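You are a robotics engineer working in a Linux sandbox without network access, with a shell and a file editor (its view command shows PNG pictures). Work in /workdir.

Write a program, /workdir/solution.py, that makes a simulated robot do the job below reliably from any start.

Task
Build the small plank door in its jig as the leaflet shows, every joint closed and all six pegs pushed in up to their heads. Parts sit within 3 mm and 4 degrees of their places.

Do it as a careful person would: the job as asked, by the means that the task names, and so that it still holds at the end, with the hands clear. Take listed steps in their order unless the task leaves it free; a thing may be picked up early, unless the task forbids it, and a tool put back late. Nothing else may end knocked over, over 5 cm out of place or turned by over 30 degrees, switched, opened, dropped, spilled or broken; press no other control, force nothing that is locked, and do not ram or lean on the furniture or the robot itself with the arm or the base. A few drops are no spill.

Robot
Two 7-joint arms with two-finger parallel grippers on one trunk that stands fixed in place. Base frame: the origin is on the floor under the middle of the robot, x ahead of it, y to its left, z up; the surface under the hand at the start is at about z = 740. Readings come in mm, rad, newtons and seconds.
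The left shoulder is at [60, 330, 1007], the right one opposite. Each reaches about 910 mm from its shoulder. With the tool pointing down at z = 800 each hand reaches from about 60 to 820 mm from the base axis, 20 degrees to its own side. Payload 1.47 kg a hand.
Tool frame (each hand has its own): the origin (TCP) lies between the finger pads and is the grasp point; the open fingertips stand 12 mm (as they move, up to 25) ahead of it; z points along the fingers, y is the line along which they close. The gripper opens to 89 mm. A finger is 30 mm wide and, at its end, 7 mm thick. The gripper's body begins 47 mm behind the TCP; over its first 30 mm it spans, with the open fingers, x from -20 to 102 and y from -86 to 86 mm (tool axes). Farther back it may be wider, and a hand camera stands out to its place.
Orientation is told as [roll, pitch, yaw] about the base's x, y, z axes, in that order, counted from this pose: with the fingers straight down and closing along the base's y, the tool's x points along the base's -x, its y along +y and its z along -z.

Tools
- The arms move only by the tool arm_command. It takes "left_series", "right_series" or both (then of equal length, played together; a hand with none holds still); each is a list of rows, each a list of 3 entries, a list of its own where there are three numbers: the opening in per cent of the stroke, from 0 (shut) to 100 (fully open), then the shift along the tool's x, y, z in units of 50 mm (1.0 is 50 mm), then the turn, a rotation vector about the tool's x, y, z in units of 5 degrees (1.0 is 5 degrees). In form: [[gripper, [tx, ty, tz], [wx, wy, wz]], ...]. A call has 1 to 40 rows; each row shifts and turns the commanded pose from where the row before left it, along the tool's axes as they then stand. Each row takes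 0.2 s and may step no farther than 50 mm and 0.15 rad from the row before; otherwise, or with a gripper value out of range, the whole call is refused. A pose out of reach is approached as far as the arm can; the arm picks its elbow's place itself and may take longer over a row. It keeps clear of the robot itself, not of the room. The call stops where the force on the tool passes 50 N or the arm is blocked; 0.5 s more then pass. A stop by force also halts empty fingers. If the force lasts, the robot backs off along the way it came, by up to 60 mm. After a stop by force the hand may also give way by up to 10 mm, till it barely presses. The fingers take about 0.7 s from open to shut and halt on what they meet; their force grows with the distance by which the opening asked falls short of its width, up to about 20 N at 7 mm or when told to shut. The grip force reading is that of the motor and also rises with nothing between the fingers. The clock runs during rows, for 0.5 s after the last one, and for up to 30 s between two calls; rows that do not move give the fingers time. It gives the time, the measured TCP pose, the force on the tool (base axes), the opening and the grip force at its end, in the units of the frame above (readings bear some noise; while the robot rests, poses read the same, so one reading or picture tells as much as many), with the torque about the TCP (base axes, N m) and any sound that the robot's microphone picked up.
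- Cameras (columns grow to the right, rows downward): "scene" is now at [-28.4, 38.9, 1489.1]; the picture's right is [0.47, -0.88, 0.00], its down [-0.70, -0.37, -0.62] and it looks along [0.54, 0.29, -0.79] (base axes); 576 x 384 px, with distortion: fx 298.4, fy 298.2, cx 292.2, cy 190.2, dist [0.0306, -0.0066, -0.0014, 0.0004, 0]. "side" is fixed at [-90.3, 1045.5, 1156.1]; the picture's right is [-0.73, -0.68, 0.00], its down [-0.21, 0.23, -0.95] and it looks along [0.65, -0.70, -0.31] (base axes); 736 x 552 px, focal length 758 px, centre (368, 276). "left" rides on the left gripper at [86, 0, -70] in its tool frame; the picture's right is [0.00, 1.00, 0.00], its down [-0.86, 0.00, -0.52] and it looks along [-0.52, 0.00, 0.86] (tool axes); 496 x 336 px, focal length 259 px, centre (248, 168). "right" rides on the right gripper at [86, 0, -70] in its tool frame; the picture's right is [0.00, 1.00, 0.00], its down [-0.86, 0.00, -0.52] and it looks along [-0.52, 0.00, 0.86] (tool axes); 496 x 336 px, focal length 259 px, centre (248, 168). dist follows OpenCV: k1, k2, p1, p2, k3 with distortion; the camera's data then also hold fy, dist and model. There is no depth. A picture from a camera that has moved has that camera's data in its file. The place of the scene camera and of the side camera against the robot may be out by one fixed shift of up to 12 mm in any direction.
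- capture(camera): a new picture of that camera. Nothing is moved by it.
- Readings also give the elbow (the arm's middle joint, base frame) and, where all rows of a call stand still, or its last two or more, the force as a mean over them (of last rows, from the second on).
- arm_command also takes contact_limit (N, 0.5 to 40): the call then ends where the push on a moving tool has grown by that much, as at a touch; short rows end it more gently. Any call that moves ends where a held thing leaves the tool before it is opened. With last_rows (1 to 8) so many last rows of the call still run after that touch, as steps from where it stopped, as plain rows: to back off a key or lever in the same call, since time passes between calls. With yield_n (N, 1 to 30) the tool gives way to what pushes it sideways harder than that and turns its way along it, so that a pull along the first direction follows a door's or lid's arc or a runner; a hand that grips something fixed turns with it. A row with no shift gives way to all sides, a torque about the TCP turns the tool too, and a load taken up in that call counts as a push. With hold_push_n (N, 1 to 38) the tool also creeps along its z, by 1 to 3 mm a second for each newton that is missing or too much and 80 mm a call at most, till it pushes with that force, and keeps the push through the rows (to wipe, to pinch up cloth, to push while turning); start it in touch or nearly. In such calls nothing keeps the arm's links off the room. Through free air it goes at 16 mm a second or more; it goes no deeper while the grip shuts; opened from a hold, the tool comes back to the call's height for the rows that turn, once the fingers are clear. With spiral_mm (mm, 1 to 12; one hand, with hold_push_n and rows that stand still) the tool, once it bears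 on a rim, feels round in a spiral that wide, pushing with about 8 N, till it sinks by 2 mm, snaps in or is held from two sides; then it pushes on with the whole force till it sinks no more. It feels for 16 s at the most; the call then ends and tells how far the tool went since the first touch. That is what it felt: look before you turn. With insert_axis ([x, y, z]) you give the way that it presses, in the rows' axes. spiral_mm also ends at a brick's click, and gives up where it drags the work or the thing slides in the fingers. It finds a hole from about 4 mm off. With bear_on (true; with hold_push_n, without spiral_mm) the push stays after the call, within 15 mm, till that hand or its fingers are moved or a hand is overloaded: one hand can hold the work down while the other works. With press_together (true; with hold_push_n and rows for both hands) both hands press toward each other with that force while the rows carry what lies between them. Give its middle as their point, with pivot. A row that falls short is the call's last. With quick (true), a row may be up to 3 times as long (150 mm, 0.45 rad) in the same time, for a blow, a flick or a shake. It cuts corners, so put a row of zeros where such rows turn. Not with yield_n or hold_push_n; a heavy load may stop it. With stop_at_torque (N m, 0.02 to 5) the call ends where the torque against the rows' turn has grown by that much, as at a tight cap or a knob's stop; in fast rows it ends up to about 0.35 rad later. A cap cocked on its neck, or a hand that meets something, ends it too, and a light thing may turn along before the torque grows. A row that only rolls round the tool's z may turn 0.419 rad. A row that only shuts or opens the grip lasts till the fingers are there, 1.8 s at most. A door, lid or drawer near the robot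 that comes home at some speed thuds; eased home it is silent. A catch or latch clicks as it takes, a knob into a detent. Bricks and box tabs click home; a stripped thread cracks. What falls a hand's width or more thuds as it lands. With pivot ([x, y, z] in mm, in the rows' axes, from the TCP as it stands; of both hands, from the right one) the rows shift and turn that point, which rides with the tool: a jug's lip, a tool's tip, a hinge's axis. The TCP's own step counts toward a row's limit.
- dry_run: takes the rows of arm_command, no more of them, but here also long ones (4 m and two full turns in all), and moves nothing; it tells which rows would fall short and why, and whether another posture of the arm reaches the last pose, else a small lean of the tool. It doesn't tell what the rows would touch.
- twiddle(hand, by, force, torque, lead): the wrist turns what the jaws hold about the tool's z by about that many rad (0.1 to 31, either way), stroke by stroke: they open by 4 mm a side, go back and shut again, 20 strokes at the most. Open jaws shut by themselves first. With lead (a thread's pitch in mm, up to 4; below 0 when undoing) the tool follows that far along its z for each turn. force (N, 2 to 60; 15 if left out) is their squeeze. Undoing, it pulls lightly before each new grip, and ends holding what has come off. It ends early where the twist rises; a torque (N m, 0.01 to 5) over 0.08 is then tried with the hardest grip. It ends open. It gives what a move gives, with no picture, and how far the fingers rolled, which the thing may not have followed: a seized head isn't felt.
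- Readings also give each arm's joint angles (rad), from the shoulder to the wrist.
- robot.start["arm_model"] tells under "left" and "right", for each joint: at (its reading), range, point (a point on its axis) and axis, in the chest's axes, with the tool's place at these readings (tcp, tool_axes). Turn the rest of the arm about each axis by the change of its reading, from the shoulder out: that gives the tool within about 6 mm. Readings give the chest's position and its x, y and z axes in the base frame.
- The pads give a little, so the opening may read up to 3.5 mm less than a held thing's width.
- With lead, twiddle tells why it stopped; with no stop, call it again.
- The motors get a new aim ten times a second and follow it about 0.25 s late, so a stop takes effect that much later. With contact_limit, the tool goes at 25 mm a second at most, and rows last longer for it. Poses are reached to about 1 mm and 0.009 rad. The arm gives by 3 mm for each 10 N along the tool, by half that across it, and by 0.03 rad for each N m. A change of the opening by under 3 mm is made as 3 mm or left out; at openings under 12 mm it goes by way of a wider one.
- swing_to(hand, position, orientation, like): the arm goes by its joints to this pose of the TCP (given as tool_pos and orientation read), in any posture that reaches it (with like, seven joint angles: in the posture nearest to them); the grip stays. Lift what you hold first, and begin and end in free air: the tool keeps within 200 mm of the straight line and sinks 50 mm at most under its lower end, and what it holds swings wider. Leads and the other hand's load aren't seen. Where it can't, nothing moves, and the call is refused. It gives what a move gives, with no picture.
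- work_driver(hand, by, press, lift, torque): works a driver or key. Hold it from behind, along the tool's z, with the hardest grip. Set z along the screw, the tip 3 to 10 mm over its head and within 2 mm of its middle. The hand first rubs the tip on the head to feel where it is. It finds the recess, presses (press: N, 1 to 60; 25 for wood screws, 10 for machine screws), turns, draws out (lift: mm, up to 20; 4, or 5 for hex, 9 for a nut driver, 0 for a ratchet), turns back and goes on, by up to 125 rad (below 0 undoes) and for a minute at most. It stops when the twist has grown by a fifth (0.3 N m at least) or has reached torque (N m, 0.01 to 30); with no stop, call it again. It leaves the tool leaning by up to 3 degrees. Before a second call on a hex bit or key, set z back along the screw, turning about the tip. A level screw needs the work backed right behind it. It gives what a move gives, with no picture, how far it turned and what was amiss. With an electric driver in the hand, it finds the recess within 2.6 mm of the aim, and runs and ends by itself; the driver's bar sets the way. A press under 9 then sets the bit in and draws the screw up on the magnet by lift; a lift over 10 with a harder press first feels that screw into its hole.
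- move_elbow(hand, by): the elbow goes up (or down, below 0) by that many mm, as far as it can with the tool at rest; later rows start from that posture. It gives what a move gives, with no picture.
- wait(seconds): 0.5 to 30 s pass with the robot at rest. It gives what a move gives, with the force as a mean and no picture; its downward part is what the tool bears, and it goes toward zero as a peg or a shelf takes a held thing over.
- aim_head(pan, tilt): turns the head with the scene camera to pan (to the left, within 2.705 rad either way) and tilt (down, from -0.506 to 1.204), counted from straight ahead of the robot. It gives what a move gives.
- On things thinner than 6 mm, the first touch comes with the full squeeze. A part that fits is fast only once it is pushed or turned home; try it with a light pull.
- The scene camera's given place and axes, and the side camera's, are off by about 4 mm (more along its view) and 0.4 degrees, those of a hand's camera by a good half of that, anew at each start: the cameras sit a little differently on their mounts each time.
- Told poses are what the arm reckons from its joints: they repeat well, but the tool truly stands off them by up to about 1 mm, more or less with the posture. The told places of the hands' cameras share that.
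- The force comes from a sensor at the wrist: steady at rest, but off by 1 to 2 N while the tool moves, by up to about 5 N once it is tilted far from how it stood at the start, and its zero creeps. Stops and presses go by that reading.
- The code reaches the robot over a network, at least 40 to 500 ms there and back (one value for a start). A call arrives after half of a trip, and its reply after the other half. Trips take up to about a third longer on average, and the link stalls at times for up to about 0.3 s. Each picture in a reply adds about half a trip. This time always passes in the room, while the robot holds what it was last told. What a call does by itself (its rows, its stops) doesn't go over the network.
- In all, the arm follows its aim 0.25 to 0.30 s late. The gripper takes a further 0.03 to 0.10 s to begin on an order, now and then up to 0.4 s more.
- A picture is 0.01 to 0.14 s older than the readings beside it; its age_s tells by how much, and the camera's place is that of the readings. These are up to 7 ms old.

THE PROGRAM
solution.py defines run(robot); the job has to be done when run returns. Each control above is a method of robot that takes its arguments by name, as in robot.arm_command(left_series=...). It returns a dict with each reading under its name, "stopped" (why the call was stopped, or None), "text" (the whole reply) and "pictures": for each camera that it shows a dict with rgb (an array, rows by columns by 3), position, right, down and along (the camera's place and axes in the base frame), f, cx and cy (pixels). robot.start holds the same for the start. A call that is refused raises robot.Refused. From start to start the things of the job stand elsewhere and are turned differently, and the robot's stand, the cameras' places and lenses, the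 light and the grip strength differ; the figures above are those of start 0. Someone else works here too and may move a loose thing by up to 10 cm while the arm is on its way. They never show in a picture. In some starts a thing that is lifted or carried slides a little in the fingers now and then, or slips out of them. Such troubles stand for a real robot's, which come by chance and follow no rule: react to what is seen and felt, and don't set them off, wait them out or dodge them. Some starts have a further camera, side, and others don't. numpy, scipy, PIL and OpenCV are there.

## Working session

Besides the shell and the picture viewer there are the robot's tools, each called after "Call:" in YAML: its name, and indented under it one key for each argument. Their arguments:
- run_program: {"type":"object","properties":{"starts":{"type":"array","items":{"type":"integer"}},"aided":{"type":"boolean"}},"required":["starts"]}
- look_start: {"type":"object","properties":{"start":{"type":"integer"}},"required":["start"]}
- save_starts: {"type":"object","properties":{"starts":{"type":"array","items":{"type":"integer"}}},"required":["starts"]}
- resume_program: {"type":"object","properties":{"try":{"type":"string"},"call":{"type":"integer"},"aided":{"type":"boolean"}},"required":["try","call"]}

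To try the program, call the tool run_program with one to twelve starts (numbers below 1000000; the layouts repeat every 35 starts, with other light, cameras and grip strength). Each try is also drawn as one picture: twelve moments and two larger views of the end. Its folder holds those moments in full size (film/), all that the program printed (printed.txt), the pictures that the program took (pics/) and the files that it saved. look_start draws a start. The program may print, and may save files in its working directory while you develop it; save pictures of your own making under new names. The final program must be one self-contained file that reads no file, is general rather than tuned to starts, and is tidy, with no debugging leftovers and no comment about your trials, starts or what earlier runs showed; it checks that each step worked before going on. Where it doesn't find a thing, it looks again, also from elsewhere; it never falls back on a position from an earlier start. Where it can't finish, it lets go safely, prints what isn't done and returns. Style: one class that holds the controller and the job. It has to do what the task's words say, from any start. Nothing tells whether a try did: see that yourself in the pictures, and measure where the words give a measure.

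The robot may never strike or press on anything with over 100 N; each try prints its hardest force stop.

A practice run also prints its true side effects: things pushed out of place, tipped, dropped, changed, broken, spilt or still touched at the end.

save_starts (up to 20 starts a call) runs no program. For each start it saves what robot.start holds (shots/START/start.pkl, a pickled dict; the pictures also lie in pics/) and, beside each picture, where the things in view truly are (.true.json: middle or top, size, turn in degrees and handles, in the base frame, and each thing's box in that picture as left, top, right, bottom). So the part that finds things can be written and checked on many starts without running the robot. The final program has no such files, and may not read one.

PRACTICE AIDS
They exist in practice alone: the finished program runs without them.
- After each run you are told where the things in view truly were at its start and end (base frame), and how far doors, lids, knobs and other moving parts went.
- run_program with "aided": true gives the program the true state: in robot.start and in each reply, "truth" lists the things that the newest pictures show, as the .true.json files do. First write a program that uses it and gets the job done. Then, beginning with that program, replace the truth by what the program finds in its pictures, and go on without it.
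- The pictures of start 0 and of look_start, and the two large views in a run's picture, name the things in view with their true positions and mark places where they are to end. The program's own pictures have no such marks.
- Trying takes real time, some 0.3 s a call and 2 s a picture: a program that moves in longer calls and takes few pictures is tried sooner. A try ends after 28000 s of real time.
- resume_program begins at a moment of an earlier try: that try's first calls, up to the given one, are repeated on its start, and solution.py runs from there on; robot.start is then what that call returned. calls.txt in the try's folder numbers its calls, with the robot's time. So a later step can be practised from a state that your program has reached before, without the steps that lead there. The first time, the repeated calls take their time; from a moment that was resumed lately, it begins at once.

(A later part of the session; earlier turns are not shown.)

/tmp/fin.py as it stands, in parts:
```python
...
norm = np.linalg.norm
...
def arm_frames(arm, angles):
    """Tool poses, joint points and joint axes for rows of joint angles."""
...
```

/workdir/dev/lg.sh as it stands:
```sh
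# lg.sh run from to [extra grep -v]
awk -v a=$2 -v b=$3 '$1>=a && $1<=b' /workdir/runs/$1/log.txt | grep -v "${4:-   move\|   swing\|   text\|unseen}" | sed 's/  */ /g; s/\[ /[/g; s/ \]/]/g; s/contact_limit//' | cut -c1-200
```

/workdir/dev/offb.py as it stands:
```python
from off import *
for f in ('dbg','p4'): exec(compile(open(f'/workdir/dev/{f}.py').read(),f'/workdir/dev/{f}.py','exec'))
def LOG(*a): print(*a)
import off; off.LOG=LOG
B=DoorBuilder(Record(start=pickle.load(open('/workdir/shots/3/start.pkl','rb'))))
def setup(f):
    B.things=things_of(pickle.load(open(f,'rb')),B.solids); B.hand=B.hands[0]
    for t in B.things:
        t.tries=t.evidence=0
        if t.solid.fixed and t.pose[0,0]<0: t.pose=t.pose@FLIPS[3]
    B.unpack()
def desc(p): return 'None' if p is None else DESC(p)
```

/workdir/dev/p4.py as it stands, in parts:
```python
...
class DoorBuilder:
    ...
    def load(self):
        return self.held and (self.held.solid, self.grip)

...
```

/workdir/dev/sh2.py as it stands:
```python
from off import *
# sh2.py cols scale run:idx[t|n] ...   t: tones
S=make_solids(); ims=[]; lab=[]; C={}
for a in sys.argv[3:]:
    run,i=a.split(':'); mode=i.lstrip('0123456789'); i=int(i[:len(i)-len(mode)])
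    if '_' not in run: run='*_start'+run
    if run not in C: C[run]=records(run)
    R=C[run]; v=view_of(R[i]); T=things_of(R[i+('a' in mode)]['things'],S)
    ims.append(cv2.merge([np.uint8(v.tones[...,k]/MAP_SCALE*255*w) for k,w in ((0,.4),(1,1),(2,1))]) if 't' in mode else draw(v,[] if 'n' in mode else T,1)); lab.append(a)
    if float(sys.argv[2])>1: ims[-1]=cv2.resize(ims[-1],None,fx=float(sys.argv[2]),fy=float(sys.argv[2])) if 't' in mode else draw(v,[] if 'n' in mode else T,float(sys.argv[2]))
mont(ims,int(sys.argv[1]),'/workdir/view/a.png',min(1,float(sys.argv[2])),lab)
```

```bash
cd /workdir; sh dev/lg.sh 018_start42 340 640 '   move\|   swing\|   text\|unseen\|view' | cut -c1-170 | head -64; cd dev;  python3 sh2.py 3 1 018_start42:21 018_start42:24 018_start42:28 018_start42:33 018_start42:42 018_start42:43
```

```text
 350 find end rail 0.75 0.75 [745.56 319.58 750.]
 371 missing [] mount [0.51 -0.06 -3.95 1.25 4.44 1.04]
 391 track stile 324 [0.89 0.73] [472.38 218.76 760.07] [-0.33 -0.14 1.16 -0.27 -0.99 -0.2]
 391 track middle rail 226 [0.67] [759.7 454.25 773.2] [0.12 -0.43 -1.19 0.26 0.12 0.83]
 391 track end rail 303 [0.76 0.7] [610.44 370.71 796.02] [-0.13 0.43 0.14 0.14 -0.12 -3.55]
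 391 groove [0.12 0.65]
 400 PUSH end rail [610.44 370.71 796.02] [array([600.55, 381.58, 886.47]), array([600.55, 381.58, 836.47]), array([600.55, 381.58, 836.47]), array([529.84, 394.6 , 836.4
 408 track end rail 194 [0.64] [610.77 370.1 796.13] [0.02 -0.14 -0.69 0.09 0.07 0.07]
 428 track stile 520 [0.88 0.75] [471.65 218.56 760.49] [0.74 0.17 0.42 0.16 0.67 0.16]
 428 track stile 445 [0.8 0.6] [404.38 147.12 759.95] [0.15 0.21 -1.04 -0.15 0.03 0.02]
 428 PLAN stile at [472. 219. 760.] -> [623. 240. 789.] cost -1.7 ease 1.00 w 22/36 pick [0. -0. 92.] home [-0. -0. -90.] short 0 grip [0. 0. 12.] n38
 434 track stile 212 [0.87] [472.36 218.33 760.43] [-0.71 0.25 -0.06 0.06 -0.12 -0.05]
 437 track stile 118 [0.76] [472.37 218.23 760.37] [-0. 0.11 -0.06 0. -0.04 0.05]
 444 track stile 100 [0.79] [472.95 217.21 833.82] [-0.51 0.98 -1.06 -0.24 -0.11 0.15]
 455 track stile 100 [0.48 0.65] [622.87 239.02 843.47] [-0.13 -1.13 0.24 11.43 -0.06 -0.1]
 458 track stile 96 [0.56] [623.31 239.9 839.33] [-0.05 0.36 -0.18 0.73 -0.04 0.1]
 464 probe 24 [0. 0. 0.] False level 36.6
 467 track stile 92 [0.44 0.74] [623.71 237.87 832.83] [0.08 -2.07 0.64 8.18 -0.06 -0.11]
 474 probe 24 [-2. -0. 0.] False level 31.8
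 477 track stile 67 [0.29 0.55] [620.96 240.03 827.28] [0.05 -0.07 1.2 8.26 -0.02 -0.15]
 482 probe 24 [2. 0. 0.] False level 40.6
 484 track stile 38 [0.55] [626.12 240.55 834.9] [0.02 -0.06 0.11 0.29 0.01 0.05]
 489 probe 24 [-0. 2.5 0.] False level 44.7
 492 track stile 36 [0.61] [626.83 241.98 839.6] [-0. -0.1 -0.23 0.64 0. 0.02]
 496 probe 24 [0. -2.5 0.] False level 47.5
 498 track stile 35 [0.58] [623.06 237.29 841.51] [0.01 -0.12 -0.01 0.04 0. -0.01]
 501 probe 24 [-2.5 3. 0.] False level 48.2
 503 track stile 35 [0.57] [619.99 242.03 842.71] [0. -0.12 -0.02 0.01 0. -0.]
 507 probe 24 [2.5 -3. 0.] False level 47.2
 509 track stile 35 [0.53] [624.74 236.63 842.16] [-0.02 -0.07 0.01 0. -0. 0.02]
 512 probe 24 [2.5 3. 0.] False level 47.7
 514 track stile 35 [0.55] [624.77 242.04 841.87] [0.01 -0.07 -0. 0.01 0. -0.01]
 517 probe 24 [-2.5 -3. 0.] False level 48.0
 519 track stile 35 [0.54] [620.34 237.17 842.75] [0. -0.07 -0.02 -0.02 0. -0.]
 523 probe 24 [-4.5 -0. 0.] False level 48.3
 525 track stile 35 [0.56] [618.01 239.89 842.61] [-0. -0.1 -0.02 -0.02 0. -0.]
 529 probe 24 [4.5 0. 0.] False level 47.0
 531 track stile 35 [0.56] [627.5 240.32 841.83] [-0. -0.06 0.01 0.03 0. 0.]
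 533 probe 24 [-0. 6. 0.] False level 48.0
 536 track stile 35 [0.56] [622.55 245.67 842.6] [0. -0.08 -0.02 -0.02 0. 0.]
 539 probe 24 [0. -6. 0.] False level 47.6
 540 SETBACK the stile doesn't enter its place
 568 FAILTRACK stile 454 [0.17 0.16 0.19] [469.22 218.54 766.35] [2.46 4.25 1.12 -4.46 -5.28 -6.41]
 568 track stile 292 [0.77 0.58] [404.94 146.94 760.43] [-0.54 -0.22 -0.47 0.02 0.35 -0.04]
 570 FAILTRACK end rail 357 [0.05 0.05 0.05] [532.41 379.73 796.81] [-0.02 0.73 -0.82 -0.83 0.93 -0.22]
 570 SETBACK the stile isn't where it was
 592 find stile 0.80 0.80 [471.37 218.29 760.42]
 613 find end rail 0.81 0.81 [608.7 398.91 804.5]
 623 track stile 327 [0.88 0.75] [470.83 218. 759.2] [0.57 0.28 -1.21 0.01 -0.83 -0.03]
 623 track end rail 355 [0.78 0.71] [608.17 399.01 803.33] [1.16 0.53 0.15 -0.01 -0.08 0.27]
 623 groove [0.03 0.72]
 625 PLAN end rail at [608. 399. 803.] -> [483. 730. 750.] cost -0.0 ease 0.77 w 40/54 pick [-1. 0. 92.] home [0. -0. 30.] short 0 grip [0. 0. 15.] n23
 633 track end rail 99 [0.81] [608.44 398.69 803.08] [0.26 -0.26 -0.32 0.08 -0.08 0.01]
 637 track end rail 88 [0.8] [608.5 398.61 802.76] [0.32 -0.06 -0.09 0.02 -0.01 0.01]
```

View /workdir/view/a.png

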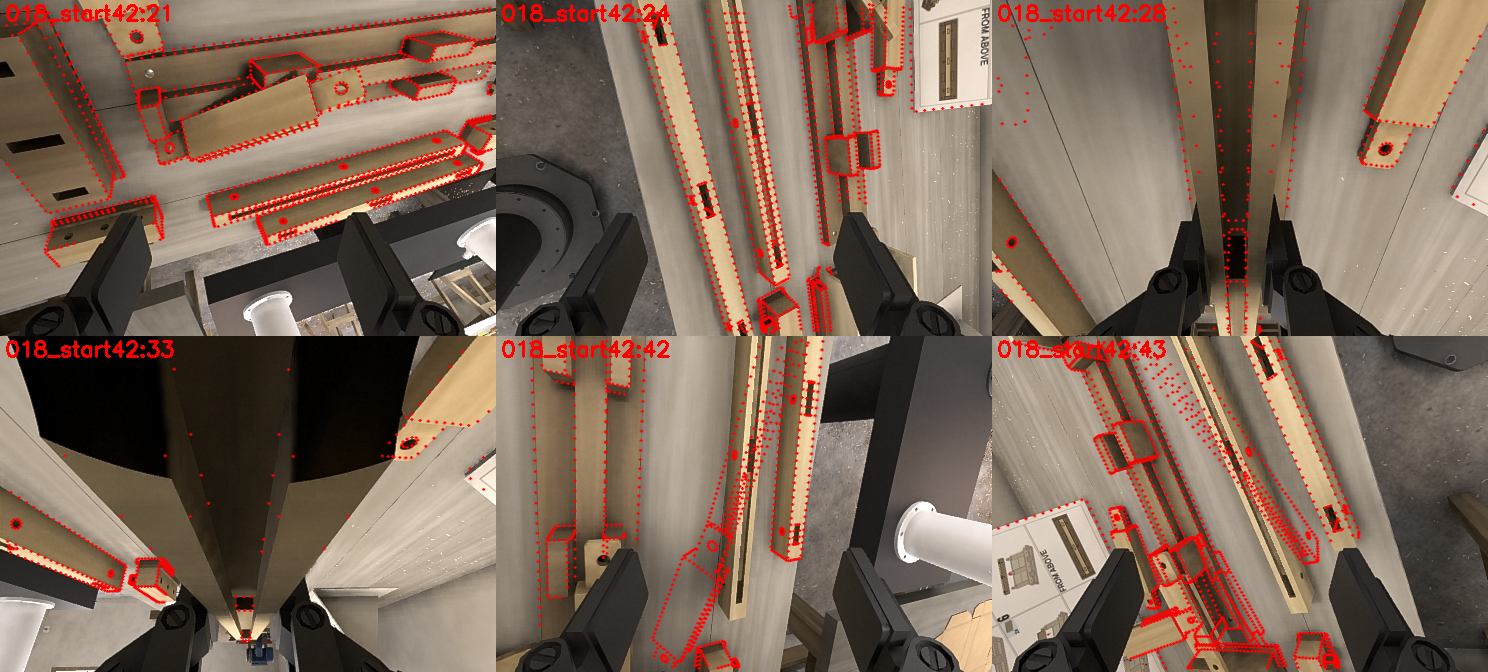

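```bash
cd /workdir; sh dev/lg.sh 018_start42 815 1100 '   move\|   swing\|   text\|unseen\|view\|track stile' | cut -c1-150 | head -70; cd dev;  python3 sh2.py 3 1 018_start42:110 018_start42:111 018_start42:112 018_start42:113 018_start42:114 018_start42:118
```

```text
 816 track end rail 90 [0.77] [485.32 729.32 825.02] [0.13 -0.61 0.17 -0.06 0.03 0.03]
 819 SETBACK the end rail slipped out
 838 find end rail 0.77 0.77 [537.86 679.74 751.46]
 847 track end rail 335 [0.8 0.7] [538.01 679.68 751.88] [-0.41 -0.15 -0.06 0.13 -0.06 0.54]
 847 groove [0.01 0.33]
 848 PLAN end rail at [538. 680. 752.] -> [623. 405. 869.] cost 0.1 ease 0.37 w 40/54 pick [0. -0. 93.] home [0. -90. -180.] short 0 grip [-14. -0. -9
 856 track end rail 89 [0.66] [538.02 678.98 751.21] [0.66 0.03 -0.7 -0. 0.14 -0.]
 859 track end rail 82 [0.67] [538.04 678.89 750.43] [0.78 -0.01 -0.09 0.03 0.21 -0.01]
 863 track end rail 66 [0.71] [538.98 678.78 824.1] [0.83 -0.54 0.36 -0.09 -0.27 0.03]
 871 track end rail 68 [0.47 0.7] [626.64 405.03 933.85] [2.64 -0.11 5.31 0.07 -0.6 0.14]
 873 track end rail 75 [0.78] [624.41 405.47 915.11] [0.01 -0. 0.01 -0.01 -0.04 0.]
 878 probe 39 [0. 0. 0.] True level 32.0
 886 track end rail 75 [0.75] [624.19 405.83 908.11] [-0.02 0.02 0.01 -0. -0. 0.02]
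 892 probe 39 [-2. -0. 0.] True level 32.2
 901 track end rail 75 [0.75] [622.59 404.36 904.74] [0.04 0.03 0.01 -0.05 -0. 0.02]
 907 probe 39 [2. 0. 0.] False level 35.3
 910 track end rail 75 [0.77] [625.74 405.38 914.99] [0.04 -0.04 0.03 0.06 -0.03 0.01]
 916 probe 39 [-0. 2.5 0.] False level 35.0
 919 track end rail 75 [0.76] [624.18 406.71 915.12] [-0.03 -0.01 -0.04 0.02 0.02 0.01]
 925 probe 39 [0. -2.5 0.] True level 32.4
 936 track end rail 75 [0.7] [624.05 402.11 906.92] [-0.07 0.04 0.03 0.01 -0.07 0.02]
 942 probe 39 [-2.5 3. 0.] False level 37.5
 945 track end rail 75 [0.77] [621.93 407.74 914.88] [0.11 -0.01 0.07 0.04 -0.09 0.02]
 951 probe 39 [2.5 -3. 0.] False level 35.4
 954 track end rail 75 [0.76] [626.13 401.89 915.69] [-0.01 0.01 -0.03 0.01 0.03 0.02]
 960 probe 39 [2.5 3. 0.] False level 37.4
 962 track end rail 75 [0.75] [627.23 407.57 914.39] [0.01 -0.01 0.04 -0.01 -0.01 0.02]
 968 probe 39 [-2.5 -3. 0.] True level 32.8
 978 track end rail 75 [0.78] [621.85 402.64 913.11] [-0.04 -0.01 -0.06 -0.01 0.03 0.02]
 985 probe 39 [-4.5 -0. 0.] True level 33.3
 994 track end rail 75 [0.75] [617.85 403.88 915.89] [0.03 0.01 -0.02 0.01 0.04 0.01]
 1000 probe 39 [4.5 0. 0.] False level 37.3
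 1002 track end rail 75 [0.76] [628.24 404.8 914.9] [-0.02 -0.02 0.03 -0.03 0.02 0.02]
 1008 probe 39 [-0. 6. 0.] False level 37.5
 1011 track end rail 75 [0.75] [623.93 410.67 915.03] [-0.01 -0.01 -0.01 0. -0.04 0.02]
 1017 probe 39 [0. -6. 0.] True level 31.3
 1022 SETBACK the end rail doesn't enter its place
 1053 track end rail 354 [0.78 0.69] [538.14 685.41 750.42] [-1.3 0.29 -0.36 -0.02 0.58 -0.29]
 1053 groove [0.02 0.41]
 1055 PLAN end rail at [538. 685. 750.] -> [623. 405. 869.] cost -0.3 ease 0.92 w 40/54 pick [10. 0. 93.] home [0. -80. -180.] short 0 grip [-17. -0. 
 1068 track end rail 98 [0.83] [538.44 685.88 750.35] [0.07 -0.32 0.45 -0.05 -0.04 0.03]
 1072 track end rail 103 [0.8] [538.7 686.1 750.24] [0.11 -0.27 0.21 0.02 -0.12 0.01]
 1081 track end rail 90 [0.77] [538.66 687.35 824.55] [0.39 -0.58 0.05 0.02 -0.06 0.03]
 1087 REFUSED [-1.68 -0.38 0.84 1.66 0.16 1.6 -2.37] [-1.75 0.44 1.97 2.28 0.61 -0.54 -0.91]
 1098 track end rail 90 [0.7] [623.52 404.72 938.1] [-0.04 -0.11 0.35 -0.06 -0.01 -0.]
```

View /workdir/view/a.png

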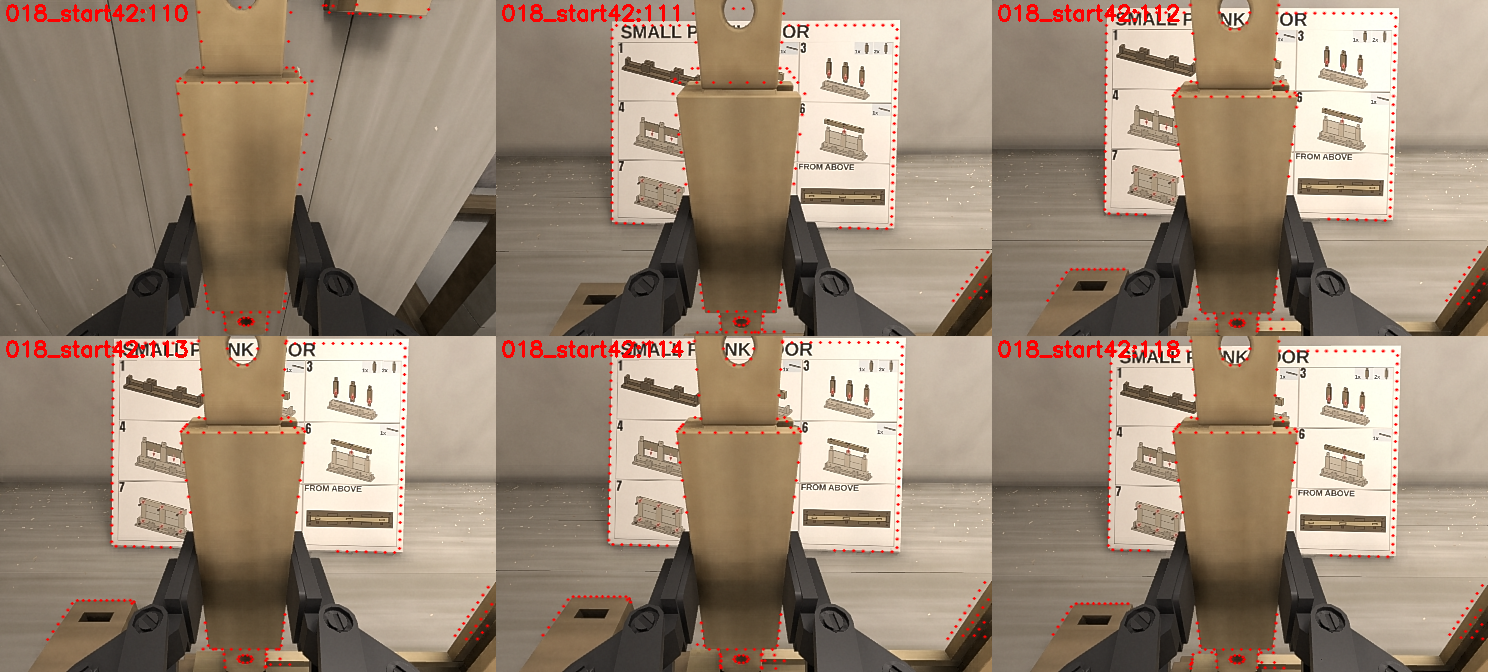

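```bash
cd /workdir; sh dev/lg.sh 018_start42 871 903 'unseen\|view\|track' | cut -c1-330 | sed 's/stopped in row//; s/(left hand): the force on the tool changed//' | head -30; echo; grep "   text" runs/018_start42/log.txt | awk '$1>878 && $1<900' | cut -c1-420
```

```text
 873 move [604.52 404.14 910.1] miss [-0.09 0.66 -0.38 0.15 0.12 0.11] F [-0.7 -0.6 -0.9] [0.01 0.08 0.09] 40.0 {'': 5} [1.74 -1.63 -1.92 2.53 -0.39 -1.17 -1.41]
 875 move [604.51 404.14 908.14] miss [0.24 0.67 -0.29 0.21 0.16 0.11] F [-0.7 -0.6 -0.9] [0.01 0.09 0.1] 40.0 {'': 8} [1.74 -1.63 -1.93 2.53 -0.4 -1.17 -1.4]
 878 move [604.51 404.14 897.1] miss [-0.1 0.66 -0.09 0.16 0.16 0.11] F [-0.7 -0.6 -1.] [0.02 0.07 0.11] 40.0 {'': 5} [1.75 -1.66 -1.96 2.51 -0.44 -1.17 -1.4]
 878 probe 39 [0. 0. 0.] True level 32.0
 882 text the left forearm leant on something, up to 34 N | hardest press of base, trunk or arm so f
 882 move [604.51 404.14 869.1] miss [-7.11 0.35 0.14 0.21 -0.18 0.15] F [-2.8 -0.4 -1.8] [0.03 0.26 0.14] 40.0 {'': 12} [1.75 -1.7 -2.01 2.48 -0.52 -1.15 -1.39]
 885 text the left forearm leant on something, up to 34 N | hardest press of base, trunk or arm so f
 885 move [604.3 404.5 910.04] miss [6.84 0.71 -0.37 -0. 0.34 -0.04] F [-0.6 -0.6 -1.3] [0.01 0.02 0.1] 40.0 {'': 25} [1.74 -1.65 -1.94 2.52 -0.41 -1.17 -1.41]
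 888 text hardest press of base, trunk or arm so far: 34 N
 888 move [602.53 404.15 908.1] miss [0.3 -0.35 -0.26 -0.33 -0.24 -0.01] F [-0.4 -0.5 -1.1] [0.01 0.05 0.08] 40.0 {'': 8} [1.75 -1.65 -1.93 2.53 -0.41 -1.19 -1.42]
 892 text hardest press of base, trunk or arm so far: 34 N
 892 move [602.53 404.15 897.1] miss [-0.09 -0.25 -0.37 -0.33 -0.24 0.] F [-0.3 -0.5 -1.2] [0.01 0.04 0.07] 40.0 {'': 5} [1.75 -1.67 -1.96 2.51 -0.45 -1.18 -1.41]
 892 probe 39 [-2. -0. 0.] True level 32.2
 897 text the left forearm leant on something, up to 48 N | hardest press of base, trunk or arm so f
 897 move [602.53 404.15 869.1] miss [-10.71 -1.13 0.12 -0.1 -1.27 -0.04] F [-1.1 0.9 -1.4] [0.13 0.12 0.11] 40.0 {'': 12} [1.75 -1.72 -2.02 2.48 -0.54 -1.17 -1.4]
 900 text the left forearm leant on something, up to 48 N | hardest press of base, trunk or arm so f
 900 move [602.1 403. 909.67] miss [9.98 0.58 -0.89 -0.17 1.03 0.03] F [-0.7 -0.5 -1.3] [0.01 0.02 0.08] 40.0 {'': 25} [1.75 -1.66 -1.96 2.52 -0.44 -1.19 -1.41]
 903 text hardest press of base, trunk or arm so far: 47 N
 903 move [606.49 404.18 908.11] miss [0.22 0.82 -0.01 0.27 -0.14 -0.45] F [-0.7 -0.6 -1.1] [0.01 0.06 0.1] 40.0 {'': 8} [1.75 -1.63 -1.93 2.52 -0.41 -1.17 -1.41]

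  882    text the left forearm leant on something, up to 34 N | hardest press of base, trunk or arm so f
  885    text the left forearm leant on something, up to 34 N | hardest press of base, trunk or arm so f
  888    text hardest press of base, trunk or arm so far: 34 N
  892    text hardest press of base, trunk or arm so far: 34 N
  897    text the left forearm leant on something, up to 48 N | hardest press of base, trunk or arm so f
```

```bash
cd /workdir; for d in runs/01[578]_*; do grep "   text" $d/log.txt | sed 's/^ *[0-9]* *text //' | grep -v "^hardest\|^stopped in row\|^dry run\|^Dry" | sed 's/[-0-9.]\+/N/g' | cut -c1-80 | sort | uniq -c | sed "s|^|${d#runs/}|"; done | awk '{k=$0; sub(/^[^ ]* +[0-9]+ /,"",k); c[k]+=$2; r[k]=r[k] " " $1} END{for(k in c) print c[k], k, "::", substr(r[k],1,100)}' | sort -rn | head -30; grep -h "hardest" runs/018_start42/log.txt | tail -1;  cat dev/p3b.py; grep -n "leant" runs/018_start42/calls.txt | head -3; head -5 runs/018_start42/calls.txt; ls runs/018_start42
```

```text
4042 every row is in reach ::  017_start0 017_start14 017_start2 017_start20 017_start21 017_start24 017_start26 017_start27 017_s
13 left hand out of reach, approached as far as the arm can: row N (row N: joint N  ::  017_start14 017_start26 017_start9 018_start36
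9 the left forearm leant on something, up to N N | hardest press of base, trunk or ::  018_start42
2 left hand out of reach, approached as far as the arm can: row N (row N: the arm  ::  017_start0 017_start21
2 heard: thud | stopped in row N (left hand): the held thing left the tool; the co ::  018_start10 018_start42
 2271    text hardest press of base, trunk or arm so far: 58 N | stops so far: 2
# ---------------------------------------------------------------- the arm

def arm_frames(arm, angles):
    """Tool poses, joint points and joint axes for rows of joint angles."""
    rotation, origin = np.tile(np.eye(3), (len(angles), 1, 1)), np.zeros((len(angles), 3))
    points, axes = [], []
    for point, axis, cross, angle in zip(arm.points, arm.axes, arm.crosses, (angles - arm.at).T[..., None, None]):
        points.append(rotation @ point + origin)
        axes.append(rotation @ axis)
        rotation = rotation @ (np.eye(3) + np.sin(angle) * cross + (1 - np.cos(angle)) * (cross @ cross))
        origin = points[-1] - rotation @ point
    poses = np.tile(np.eye(4), (len(angles), 1, 1))
    poses[:, :3, :3], poses[:, :3, 3] = rotation, origin
    return poses @ arm.tool, np.stack(points, 1), np.stack(axes, 1)


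def arm_follow(arm, angles, goal, rounds):
    """Least joint motion toward a tool pose: the angles, what is still missing, and the Jacobians."""
    for left in range(rounds, -1, -1):
        poses, points, axes = arm_frames(arm, angles)
        spin = Rotation.from_matrix(goal[..., :3, :3] @ poses[:, :3, :3].transpose(0, 2, 1)).as_rotvec()
        error = np.c_[(goal[..., :3, 3] - poses[:, :3, 3]) / 400, spin]
        jacobian = np.concatenate([np.cross(axes, poses[:, None, :3, 3] - points) / 400, axes], 2)
        if left:
            square = jacobian.transpose(0, 2, 1) @ jacobian + 4e-4 * np.eye(6)
            step = (jacobian @ np.linalg.solve(square, error[..., None]))[..., 0]
            angles = angles + step / np.maximum(1, np.abs(step).max(1, keepdims=True) / 0.5)
    return Record(angles=angles, miss=400 * norm(error, axis=1), jacobian=jacobian, points=points)


def make_arm(start, hand):
    model, chest = start["arm_model"][hand], frame(*start["chest axes"], start["chest position"])
    axes = unit(np.array(model["axis"]) @ chest[:3, :3].T)
    return Record(at=np.array(model["at"]), limits=np.array(model["range"]).T, axes=axes,
                  crosses=[np.cross(np.eye(3), a) for a in axes], points=apply(chest, model["point"]),
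                  tool=chest @ frame(*model["tool_axes"], model["tcp"]))



DOWN = FLIPS[2]


def tool_pose(origin, angles):
    """The tool pointing down, turned by the last of the angles and then leaning by the first two."""
    return shift(origin) @ turn(angles * (X + Y)) @ turn(angles * Z) @ DOWN


def lean(a, b):
    """The shortest turn from direction a to direction b."""
    axis = np.cross(a, b)
    return unit(axis) * np.arctan2(norm(axis), a @ b)


def tool_angles(pose):
    tilt = lean(-Z, pose[:3, 2])
    return tilt + Z * heading(-(turn(-tilt) @ pose)[:3, 0])


def wrap(angle):
    return (angle + np.pi) % (2 * np.pi) - np.pi


def between(a, b, long_way=False, step=36):
    """Poses from a to b that are one row of a command apart."""
    first, change = tool_angles(a), tool_angles(b) - tool_angles(a)
    change[2] = wrap(change[2]) - long_way * np.copysign(2 * np.pi, wrap(change[2]))
    way = b[:3, 3] - a[:3, 3]
    count = 1 + int(max(norm(way) / step, norm(change) / 0.12))
    return [tool_pose(a[:3, 3] + way * k / count, first + change * k / count) for k in range(1, count + 1)]


def make_rows(poses, opening):
    """The rows of a command that lead along the poses."""
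    steps = [offset(a, b) for a, b in zip(poses, poses[1:])]
    return [[min(100 * opening / OPEN, 100), list(s[:3] / 50), list(np.degrees(s[3:]) / 5)] for s in steps]


def stretch(arm, pose):
    """The least distance from shoulder to wrist with which the tool can have this pose."""
    x, y, z = ((arm.points[0] - pose[..., None, :3, 3]) @ pose[..., :3, :3])[..., 0, :].T
    return np.hypot(np.hypot(x, y) - 76, z + 247)


1 3.4 s dry_run
2 8.1 s arm_command
3 10.5 s arm_command
4 14.8 s swing_to
5 15.0 s dry_run
calls.txt
film
film.png
log.txt
pics
printed.txt
solution.py
state_0.pkl
state_1030.pkl
state_164.pkl
state_170.pkl
state_238.pkl
state_278.pkl
state_317.pkl
state_364.pkl
state_385.pkl
state_496.pkl
state_538.pkl
state_577.pkl
state_616.pkl
state_654.pkl
state_70.pkl
state_708.pkl
state_751.pkl
state_799.pkl
state_838.pkl
state_84.pkl
state_874.pkl
state_933.pkl
state_983.pkl
things.pkl
views.pkl
```

```bash
cd /workdir/dev; cat > t24.py <<'E'
from offb import *
arm=B.hands[0].arm
print(arm.points, arm.limits)
for q in ([1.75,-1.7,-2.01,2.48,-0.52,-1.15,-1.39],[1.75,-1.66,-1.96,2.51,-0.44,-1.17,-1.4]):
    p,pts,ax=arm_frames(arm,np.array([q])); print(p[0][:3,3]); print(np.c_[pts[0],ax[0]])
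for n,p in pickle.load(open('/workdir/runs/018_start42/things.pkl','rb')): print(n,p[:3,3])
E
python3 t24.py; ls ../runs/018_start42/film
```

```text
[[  60.   329.9 1007.1]
 [  60.   329.9 1007.1]
 [ -31.   183.1 1243.7]
 [  13.1  196.3 1268.9]
 [ 326.4  351.7 1300.5]
 [ 326.4  351.7 1300.5]
 [ 391.7  390.5 1203.5]] [[-3.05 -2.02 -3.05 -0.05 -3.05 -1.66 -3.05]
 [ 3.05  2.06  3.05  3.16  3.05  3.11  3.05]]
[605.12 400.91 879.15]
[[  60.    329.9  1007.1     0.      0.     -1.  ]
 [  60.    329.9  1007.1     0.98   -0.18    0.  ]
 [ 111.77  615.74  969.36   -0.18   -0.98    0.13]
 [ 158.02  604.49  947.28   -0.44   -0.04   -0.9 ]
 [ 357.82  328.8   861.36   -0.4     0.9     0.16]
 [ 357.82  328.8   861.36    0.02    0.18   -0.98]
 [ 455.35  402.5   876.67   -1.      0.01   -0.02]]
[604.67 402.94 895.39]
[[  60.    329.9  1007.1     0.      0.     -1.  ]
 [  60.    329.9  1007.1     0.98   -0.18    0.  ]
 [ 111.99  617.    981.01   -0.18   -0.98    0.09]
 [ 159.48  606.64  961.23   -0.39   -0.01   -0.92]
 [ 357.92  328.09  881.61   -0.39    0.91    0.15]
 [ 357.92  328.09  881.61    0.      0.17   -0.99]
 [ 454.87  402.98  894.71   -1.      0.     -0.  ]]
jig [623.01 240.27 738.87]
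stand [622.74 540.74 738.9 ]
peg block [478.87 -80.13 739.11]
peg block [478.35 541.06 738.97]
full rack [623.12 -80.05 738.74]
leaflet [821.61 394.84 740.49]
stile [472.07 218.61 758.91]
stile [404.56 146.92 758.91]
middle rail [760.74 454.79 773.69]
end rail [610.7  370.53 795.67]
end rail [745.59 319.57 749.94]
00_0s.png
01_56s.png
02_123s.png
03_214s.png
04_335s.png
05_521s.png
06_807s.png
07_1050s.png
08_1295s.png
09_1524s.png
10_1884s.png
11_2244s.png
```

View /workdir/runs/018_start42/film.png

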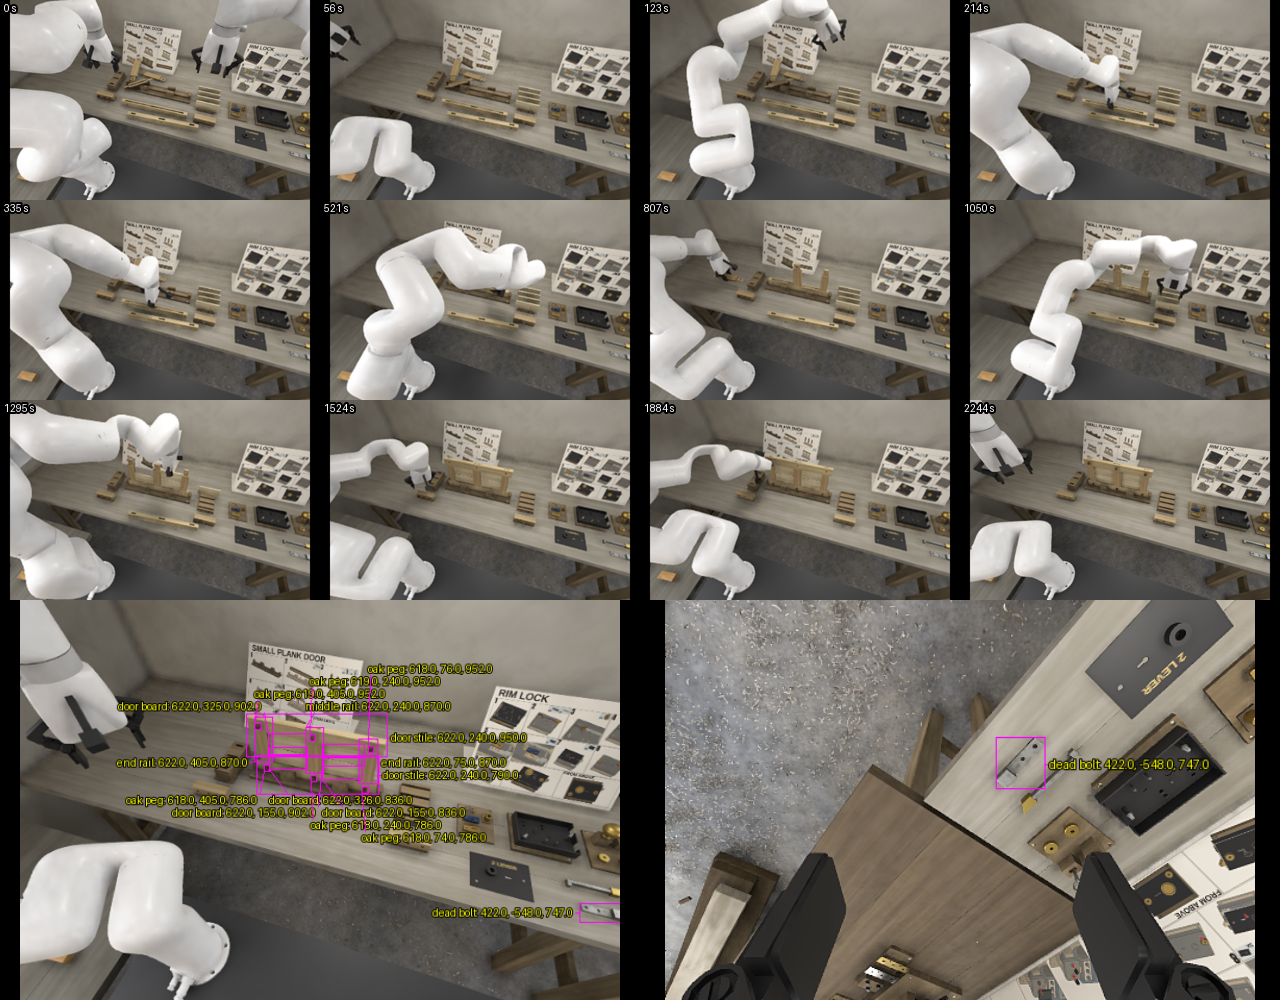

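```bash
cd /workdir/dev; cat > t24.py <<'E'
from offb import *
import re
arm=B.hands[0].arm
out=[]
for f in sorted(glob.glob('/workdir/runs/01[578]_*/log.txt')):
    Q=[];P=[];T=[]
    for l in open(f):
        if '   move' in l:
            g=re.findall(r'\[([^\]]*)\]',l); q=np.array(g[-1].split(),float)
            if len(q)==7: Q.append(q); P.append(np.array(g[0].split(),float)); T.append(l.split()[0])
    if not Q: continue
    p,pts,ax=arm_frames(arm,np.array(Q)); ok=norm(p[:,:3,3]-P,axis=1)<30
    for s in (1,-1):
        z=(pts[:,5]+s*50*ax[:,5])[:,2]+1e3*~ok; i=z.argmin(); out.append((round(z[i]),s,f[14:25],T[i],pts[i,5].round(),ax[i,5]))
for o in sorted(out,key=lambda o:o[0])[:14]: print(*o)
E
python3 t24.py; cd ..; sh dev/lg.sh 018_start46 400 660 '   move\|   swing\|   text\|unseen\|track stile\|CHECK' | cut -c1-150 | awk '/view/{v=$3;next}{print "v"v,$0}' | head -50
```

```text
v29  401 inspect stile [0.35 -0.1 1.07 -0.11 -0.16 -0.13] [0.88 1.47]
v31  410 track middle rail 385 [0.71] [704.11 462.47 783.13] [-1.61 -0.77 0.22 0.15 -0.09 -0.79]
v31  410 PLAN middle rail at [704. 462. 783.] -> [622. 241. 869.] cost -0.2 ease 1.00 w 50/64 pick [-35. -8. 60.] home [0. -40. 0.] short 0 grip [-14. -0.
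v32  420 track middle rail 100 [0.67] [704.29 461.99 783.25] [-0.11 -0.38 -0.36 -0.22 0.05 0.]
v32  423 SETBACK the fingers met something beside the middle rail
v34  431 track middle rail 387 [0.72] [703.99 459.13 781.2] [1.06 0.02 -3.36 -0.55 0.58 -0.63]
v34  431 track end rail 218 [0.72 0.69] [752.17 505.68 793.47] [-1.74 1.4 -1.34 -0.52 -0.41 -1.07]
v34  431 PLAN middle rail at [704. 459. 781.] -> [622. 241. 869.] cost -0.2 ease 1.00 w 50/64 pick [-36. -8. 60.] home [0. -40. 0.] short 0 grip [-14. -0.
v35  435 track middle rail 99 [0.72] [703.95 458.89 781.05] [0.08 0.01 -0.28 -0.07 0.04 0.02]
v35  437 SETBACK the fingers met something beside the middle rail
v37  447 track middle rail 381 [0.7] [704.07 458.74 780.26] [0.7 0.17 -0.37 -0.33 0.59 -0.58]
v37  447 track end rail 218 [0.74 0.71] [753.72 505.58 793.23] [0.93 0.57 -1.12 -0.16 0.03 0.06]
v37  450 PLAN middle rail at [704. 459. 780.] -> [622. 241. 869.] cost 0.5 ease 0.56 w 50/64 pick [-10. -23. -113.] home [0. -70. -180.] short 0 grip [-15
v38  462 track middle rail 105 [0.75] [703.54 458.55 779.91] [0. 0.52 -0.4 -0.04 -0.03 -0.03]
v38  464 SETBACK the fingers met something beside the middle rail
v40  472 track end rail 338 [0.78 0.64] [452.88 702.82 750.91] [-0.93 -1.31 -1.07 0.15 -0.35 0.49]
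v40  472 groove [0.01 0.32]
v40  474 PLAN end rail at [453. 703. 751.] -> [622. 406. 869.] cost 0.0 ease 0.41 w 40/54 pick [-0. -0. 76.] home [0. -90. -180.] short 0 grip [-14. -0. -
v41  481 track end rail 82 [0.71] [452.61 703.07 750.4] [0.52 0.32 0.18 -0.12 0.25 -0.01]
v42  485 track end rail 78 [0.64] [452.41 703.02 749.82] [0.57 0.19 -0.1 0.15 0.08 -0.03]
v43  490 track end rail 66 [0.66] [453.81 703.46 823.39] [1.12 -0.33 0.35 0.03 -0.33 0.03]
v44  500 track end rail 65 [0.66] [622.66 405.09 937.59] [0.26 -0.07 0.25 0.01 -0.06 0.01]
v45  502 track end rail 65 [0.64] [622.87 405.24 914.12] [0.11 -0.04 0.06 0.06 0.03 0.01]
v45  505 probe 39 [0. 0. 0.] True level 31.4
v45  509 home level -0.2 short 0
v47  521 track end rail 321 [0.69 0.55 0.52 0.48 0.42 0.42 0.38 0.34] [621.99 405.32 868.71] [-0.16 -0.24 0.24 -0.11 -0.01 0.14]
v47  521 groove [0.03 0.94]
v47  521 inspect end rail [-0.16 0.24 -0.24 -0.11 0.01 -0.14] [0.5 -0.2]
v49  527 track middle rail 360 [0.54 0.63] [705.67 456.92 779.32] [1.31 -2.11 -1.19 -2.01 -0.2 -0.21]
v49  527 track end rail 202 [0.72 0.69] [756.81 505.13 793.46] [1.21 1.39 -2.53 -0.49 0.15 -0.27]
v49  528 PLAN middle rail at [706. 457. 779.] -> [622. 241. 869.] cost 0.3 ease 0.71 w 50/64 pick [-10. -24. -111.] home [0. -70. -180.] short 0 grip [-15
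v50  534 track middle rail 150 [0.73] [705.29 457.2 778.73] [0.36 0.67 0.01 -0.13 0.03 -0.]
v51  538 FAILTRACK middle rail 96 [0.28 0.23] [705.15 457.01 778.73] [-0.11 0.06 -0.2 0.01 -0.1 0.01]
v51  538 SETBACK the middle rail isn't where it was
v53  549 FAILTRACK middle rail 357 [0.24 0.34] [707.85 455.53 782.22] [-1.94 -4.21 0.01 -3.74 0.52 6.82]
v53  550 FAILTRACK end rail 244 [0.21 0.22 0.33] [766.69 507.41 791.01] [7.24 1. -7.44 -5.21 0.36 -0.04]
v53  550 SETBACK the middle rail isn't where it was
v60  569 find middle rail 0.78 0.78 [712.16 452.09 775.44]
v67  591 find end rail 0.39 0.39 [765.82 508.36 792.42]Traceback (most recent call last):
  File "/workdir/dev/t24.py", line 9, in <module>
    g=re.findall(r'\[([^\]]*)\]',l); q=np.array(g[-1].split(),float)
                                       ~~~~~~~~^^^^^^^^^^^^^^^^^^^^^
ValueError: could not convert string to float: '"stopped"'
```

```bash
cd /workdir/dev; sed -i "s/if '   move' in l:/if '   move' in l and 'LOG' not in l:/" t24.py; python3 t24.py; cd ..; sh dev/lg.sh 018_start46 592 860 '   move\|   swing\|   text\|unseen\|track stile\|CHECK\|groove' | cut -c1-130 | awk '/view/{v=$3;next}{print "v"v,$0}' | head -50; cd dev; python3 sh2.py 3 1 018_start46:30 018_start46:31 018_start46:32 018_start46:49 018_start46:51 018_start46:53
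```

```text
788 1 018_start15 491 [360. 331. 836.] [ 0.04  0.24 -0.97]
791 1 018_start46 510 [359. 331. 839.] [ 0.    0.24 -0.97]
795 1 018_start10 628 [361. 330. 844.] [-0.01  0.2  -0.98]
798 1 017_start2/ 543 [305. 329. 847.] [ 0.01  0.17 -0.99]
808 1 017_start4/ 506 [409. 282. 846.] [-0.13  0.63 -0.76]
808 1 018_start42 897 [356. 326. 857.] [ 0.02  0.17 -0.99]
810 1 017_start14 772 [403. 345. 850.] [-0.15  0.57 -0.81]
823 1 018_start54 555 [400. 343. 864.] [-0.14  0.55 -0.82]
825 1 017_start24 736 [405. 264. 842.] [-0.06  0.94 -0.34]
825 -1 017_start27 724 [349. 328. 850.] [0.08 0.87 0.49]
825 1 018_start36 625 [351. 407. 856.] [-0.11  0.78 -0.61]
825 -1 018_start36 574 [354. 324. 848.] [0.06 0.89 0.45]
825 1 018_start38 563 [449. 364. 852.] [-0.1   0.83 -0.54]
827 -1 017_start14 689 [398. 282. 854.] [0.1  0.84 0.54]
v91  666 find end rail 0.64 0.64 [767.09 508.37 789.53]
v93  676 track middle rail 358 [0.73] [711.9 452.83 775.71] [-0.23 0.3 0.73 0.11 -0.15 0.05]
v93  676 PLAN middle rail at [712. 453. 776.] -> [622. 241. 869.] cost -0.1 ease 0.71 w 50/64 pick [-10. -23. -107.] home [0. -70. -18
v94  683 track middle rail 137 [0.67] [711.86 451.97 775.62] [-0.09 -0.14 -0.84 -0.01 -0.08 -0.03]
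v95  686 FAILTRACK middle rail 97 [0.22 0.2] [712.05 451.94 775.66] [0.05 -0.19 0.01 0.1 0. -0.]
v95  686 SETBACK the middle rail isn't where it was
v97  695 FAILTRACK middle rail 357 [0.27 0.23] [711.44 451.69 775.58] [-0.21 0.31 -0.35 -0.79 -0.54 1.39]
v97  696 FAILTRACK end rail 256 [0. 0. 0.04] [763.32 502.47 780.31] [5.27 -3.39 -9.74 13.48 -4.26 -0.12]
v97  696 SETBACK the middle rail isn't where it was
v104  709 find middle rail 0.73 0.73 [716.01 450.26 764.68]
v111  723 find end rail 0.76 0.76 [745.33 542.56 749.96]
v113  728 track middle rail 348 [0.71] [716.21 449.25 766.53] [-2.03 -0.31 -0.52 0.1 0.19 0.69]
v113  730 PLAN middle rail at [716. 449. 767.] -> [622. 241. 869.] cost -0.2 ease 0.65 w 50/64 pick [-7. 3. -98.] home [0. -70. -180.] 
v114  735 track middle rail 110 [0.5 0.44] [715.85 450.07 765.95] [0.75 0.45 0.61 -0.23 0.02 -0.01]
v115  738 track middle rail 76 [0.52 0.45] [715.99 450.37 765.29] [0.71 -0.12 0.17 -0.08 -0.04 -0.02]
v116  742 track middle rail 70 [0.69] [715.86 450.14 839.53] [0.99 0.15 -1.02 -0.09 0.17 0.01]
v117  747 track middle rail 72 [0.67] [623.73 239.42 937.78] [0.35 0.06 -0.28 -0.02 -0.12 0.01]
v118  749 track middle rail 72 [0.64] [622.71 239.94 913.8] [-0.32 -0.01 -0.09 -0.04 0.29 -0.01]
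v118  752 probe 39 [0. 0. 0.] True level 32.4
v118  757 home level -1.1 short 0
v120  764 track middle rail 354 [0.67 0.52 0.49 0.48 0.45 0.43 0.42 0.41] [621.08 239.86 870.22] [-1.21 0.1 0.71 -0.13 0.05 -0.03]
v120  764 inspect middle rail [-1.21 0.1 0.71 -0.13 0.05 -0.03] [1.32 0.77]
v122  769 track end rail 302 [0.68 0.72] [745.37 542.54 750.81] [-0.86 -0.03 -0. -179.01 0.73 0.43]
v122  770 PLAN end rail at [745. 543. 751.] -> [622. 76. 869.] cost 0.4 ease 0.33 w 40/54 pick [9. -4. 64.] home [0. -80. -180.] short 
v123  776 track end rail 84 [0.75] [746.06 542.82 750.64] [0.17 0.5 -0.56 -0.06 -0.05 -0.02]
v124  778 track end rail 100 [0.73] [746.25 543.19 750.54] [0.1 0.01 -0.42 0. 0.11 0.01]
v124  781 SETBACK the end rail didn't come free
v126  798 FAILTRACK end rail 334 [0.14 0.12 0.13] [727.18 509.22 783.72] [0.33 -1.37 0.25 -0.37 -0.66 -2.65]
v126  798 SETBACK the end rail isn't where it was
v133  817 find end rail 0.81 0.81 [731.72 500.4 749.7]
v135  824 track end rail 326 [0.75 0.69] [731.91 500.34 751.02] [-1.32 0.19 -0.03 -0.06 0.03 -0.15]
v135  826 PLAN end rail at [732. 500. 751.] -> [622. 76. 869.] cost 1.0 ease 0.18 w 40/47 pick [9. -4. 65.] home [0. -80. -180.] short 
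v136  833 track end rail 66 [0.65] [731.73 499.99 750.32] [0.7 -0. 0.4 -0.06 -0.26 -0.]
v137  836 track end rail 61 [0.6] [731.89 499.99 749.78] [0.54 0.14 -0.07 -0. -0.2 -0.01]
v138  842 track end rail 56 [0.69] [732.19 500.59 823.73] [1.05 0.21 -0.42 0.03 0.46 0.]
v138  844 SETBACK the arm didn't get up into free air
```

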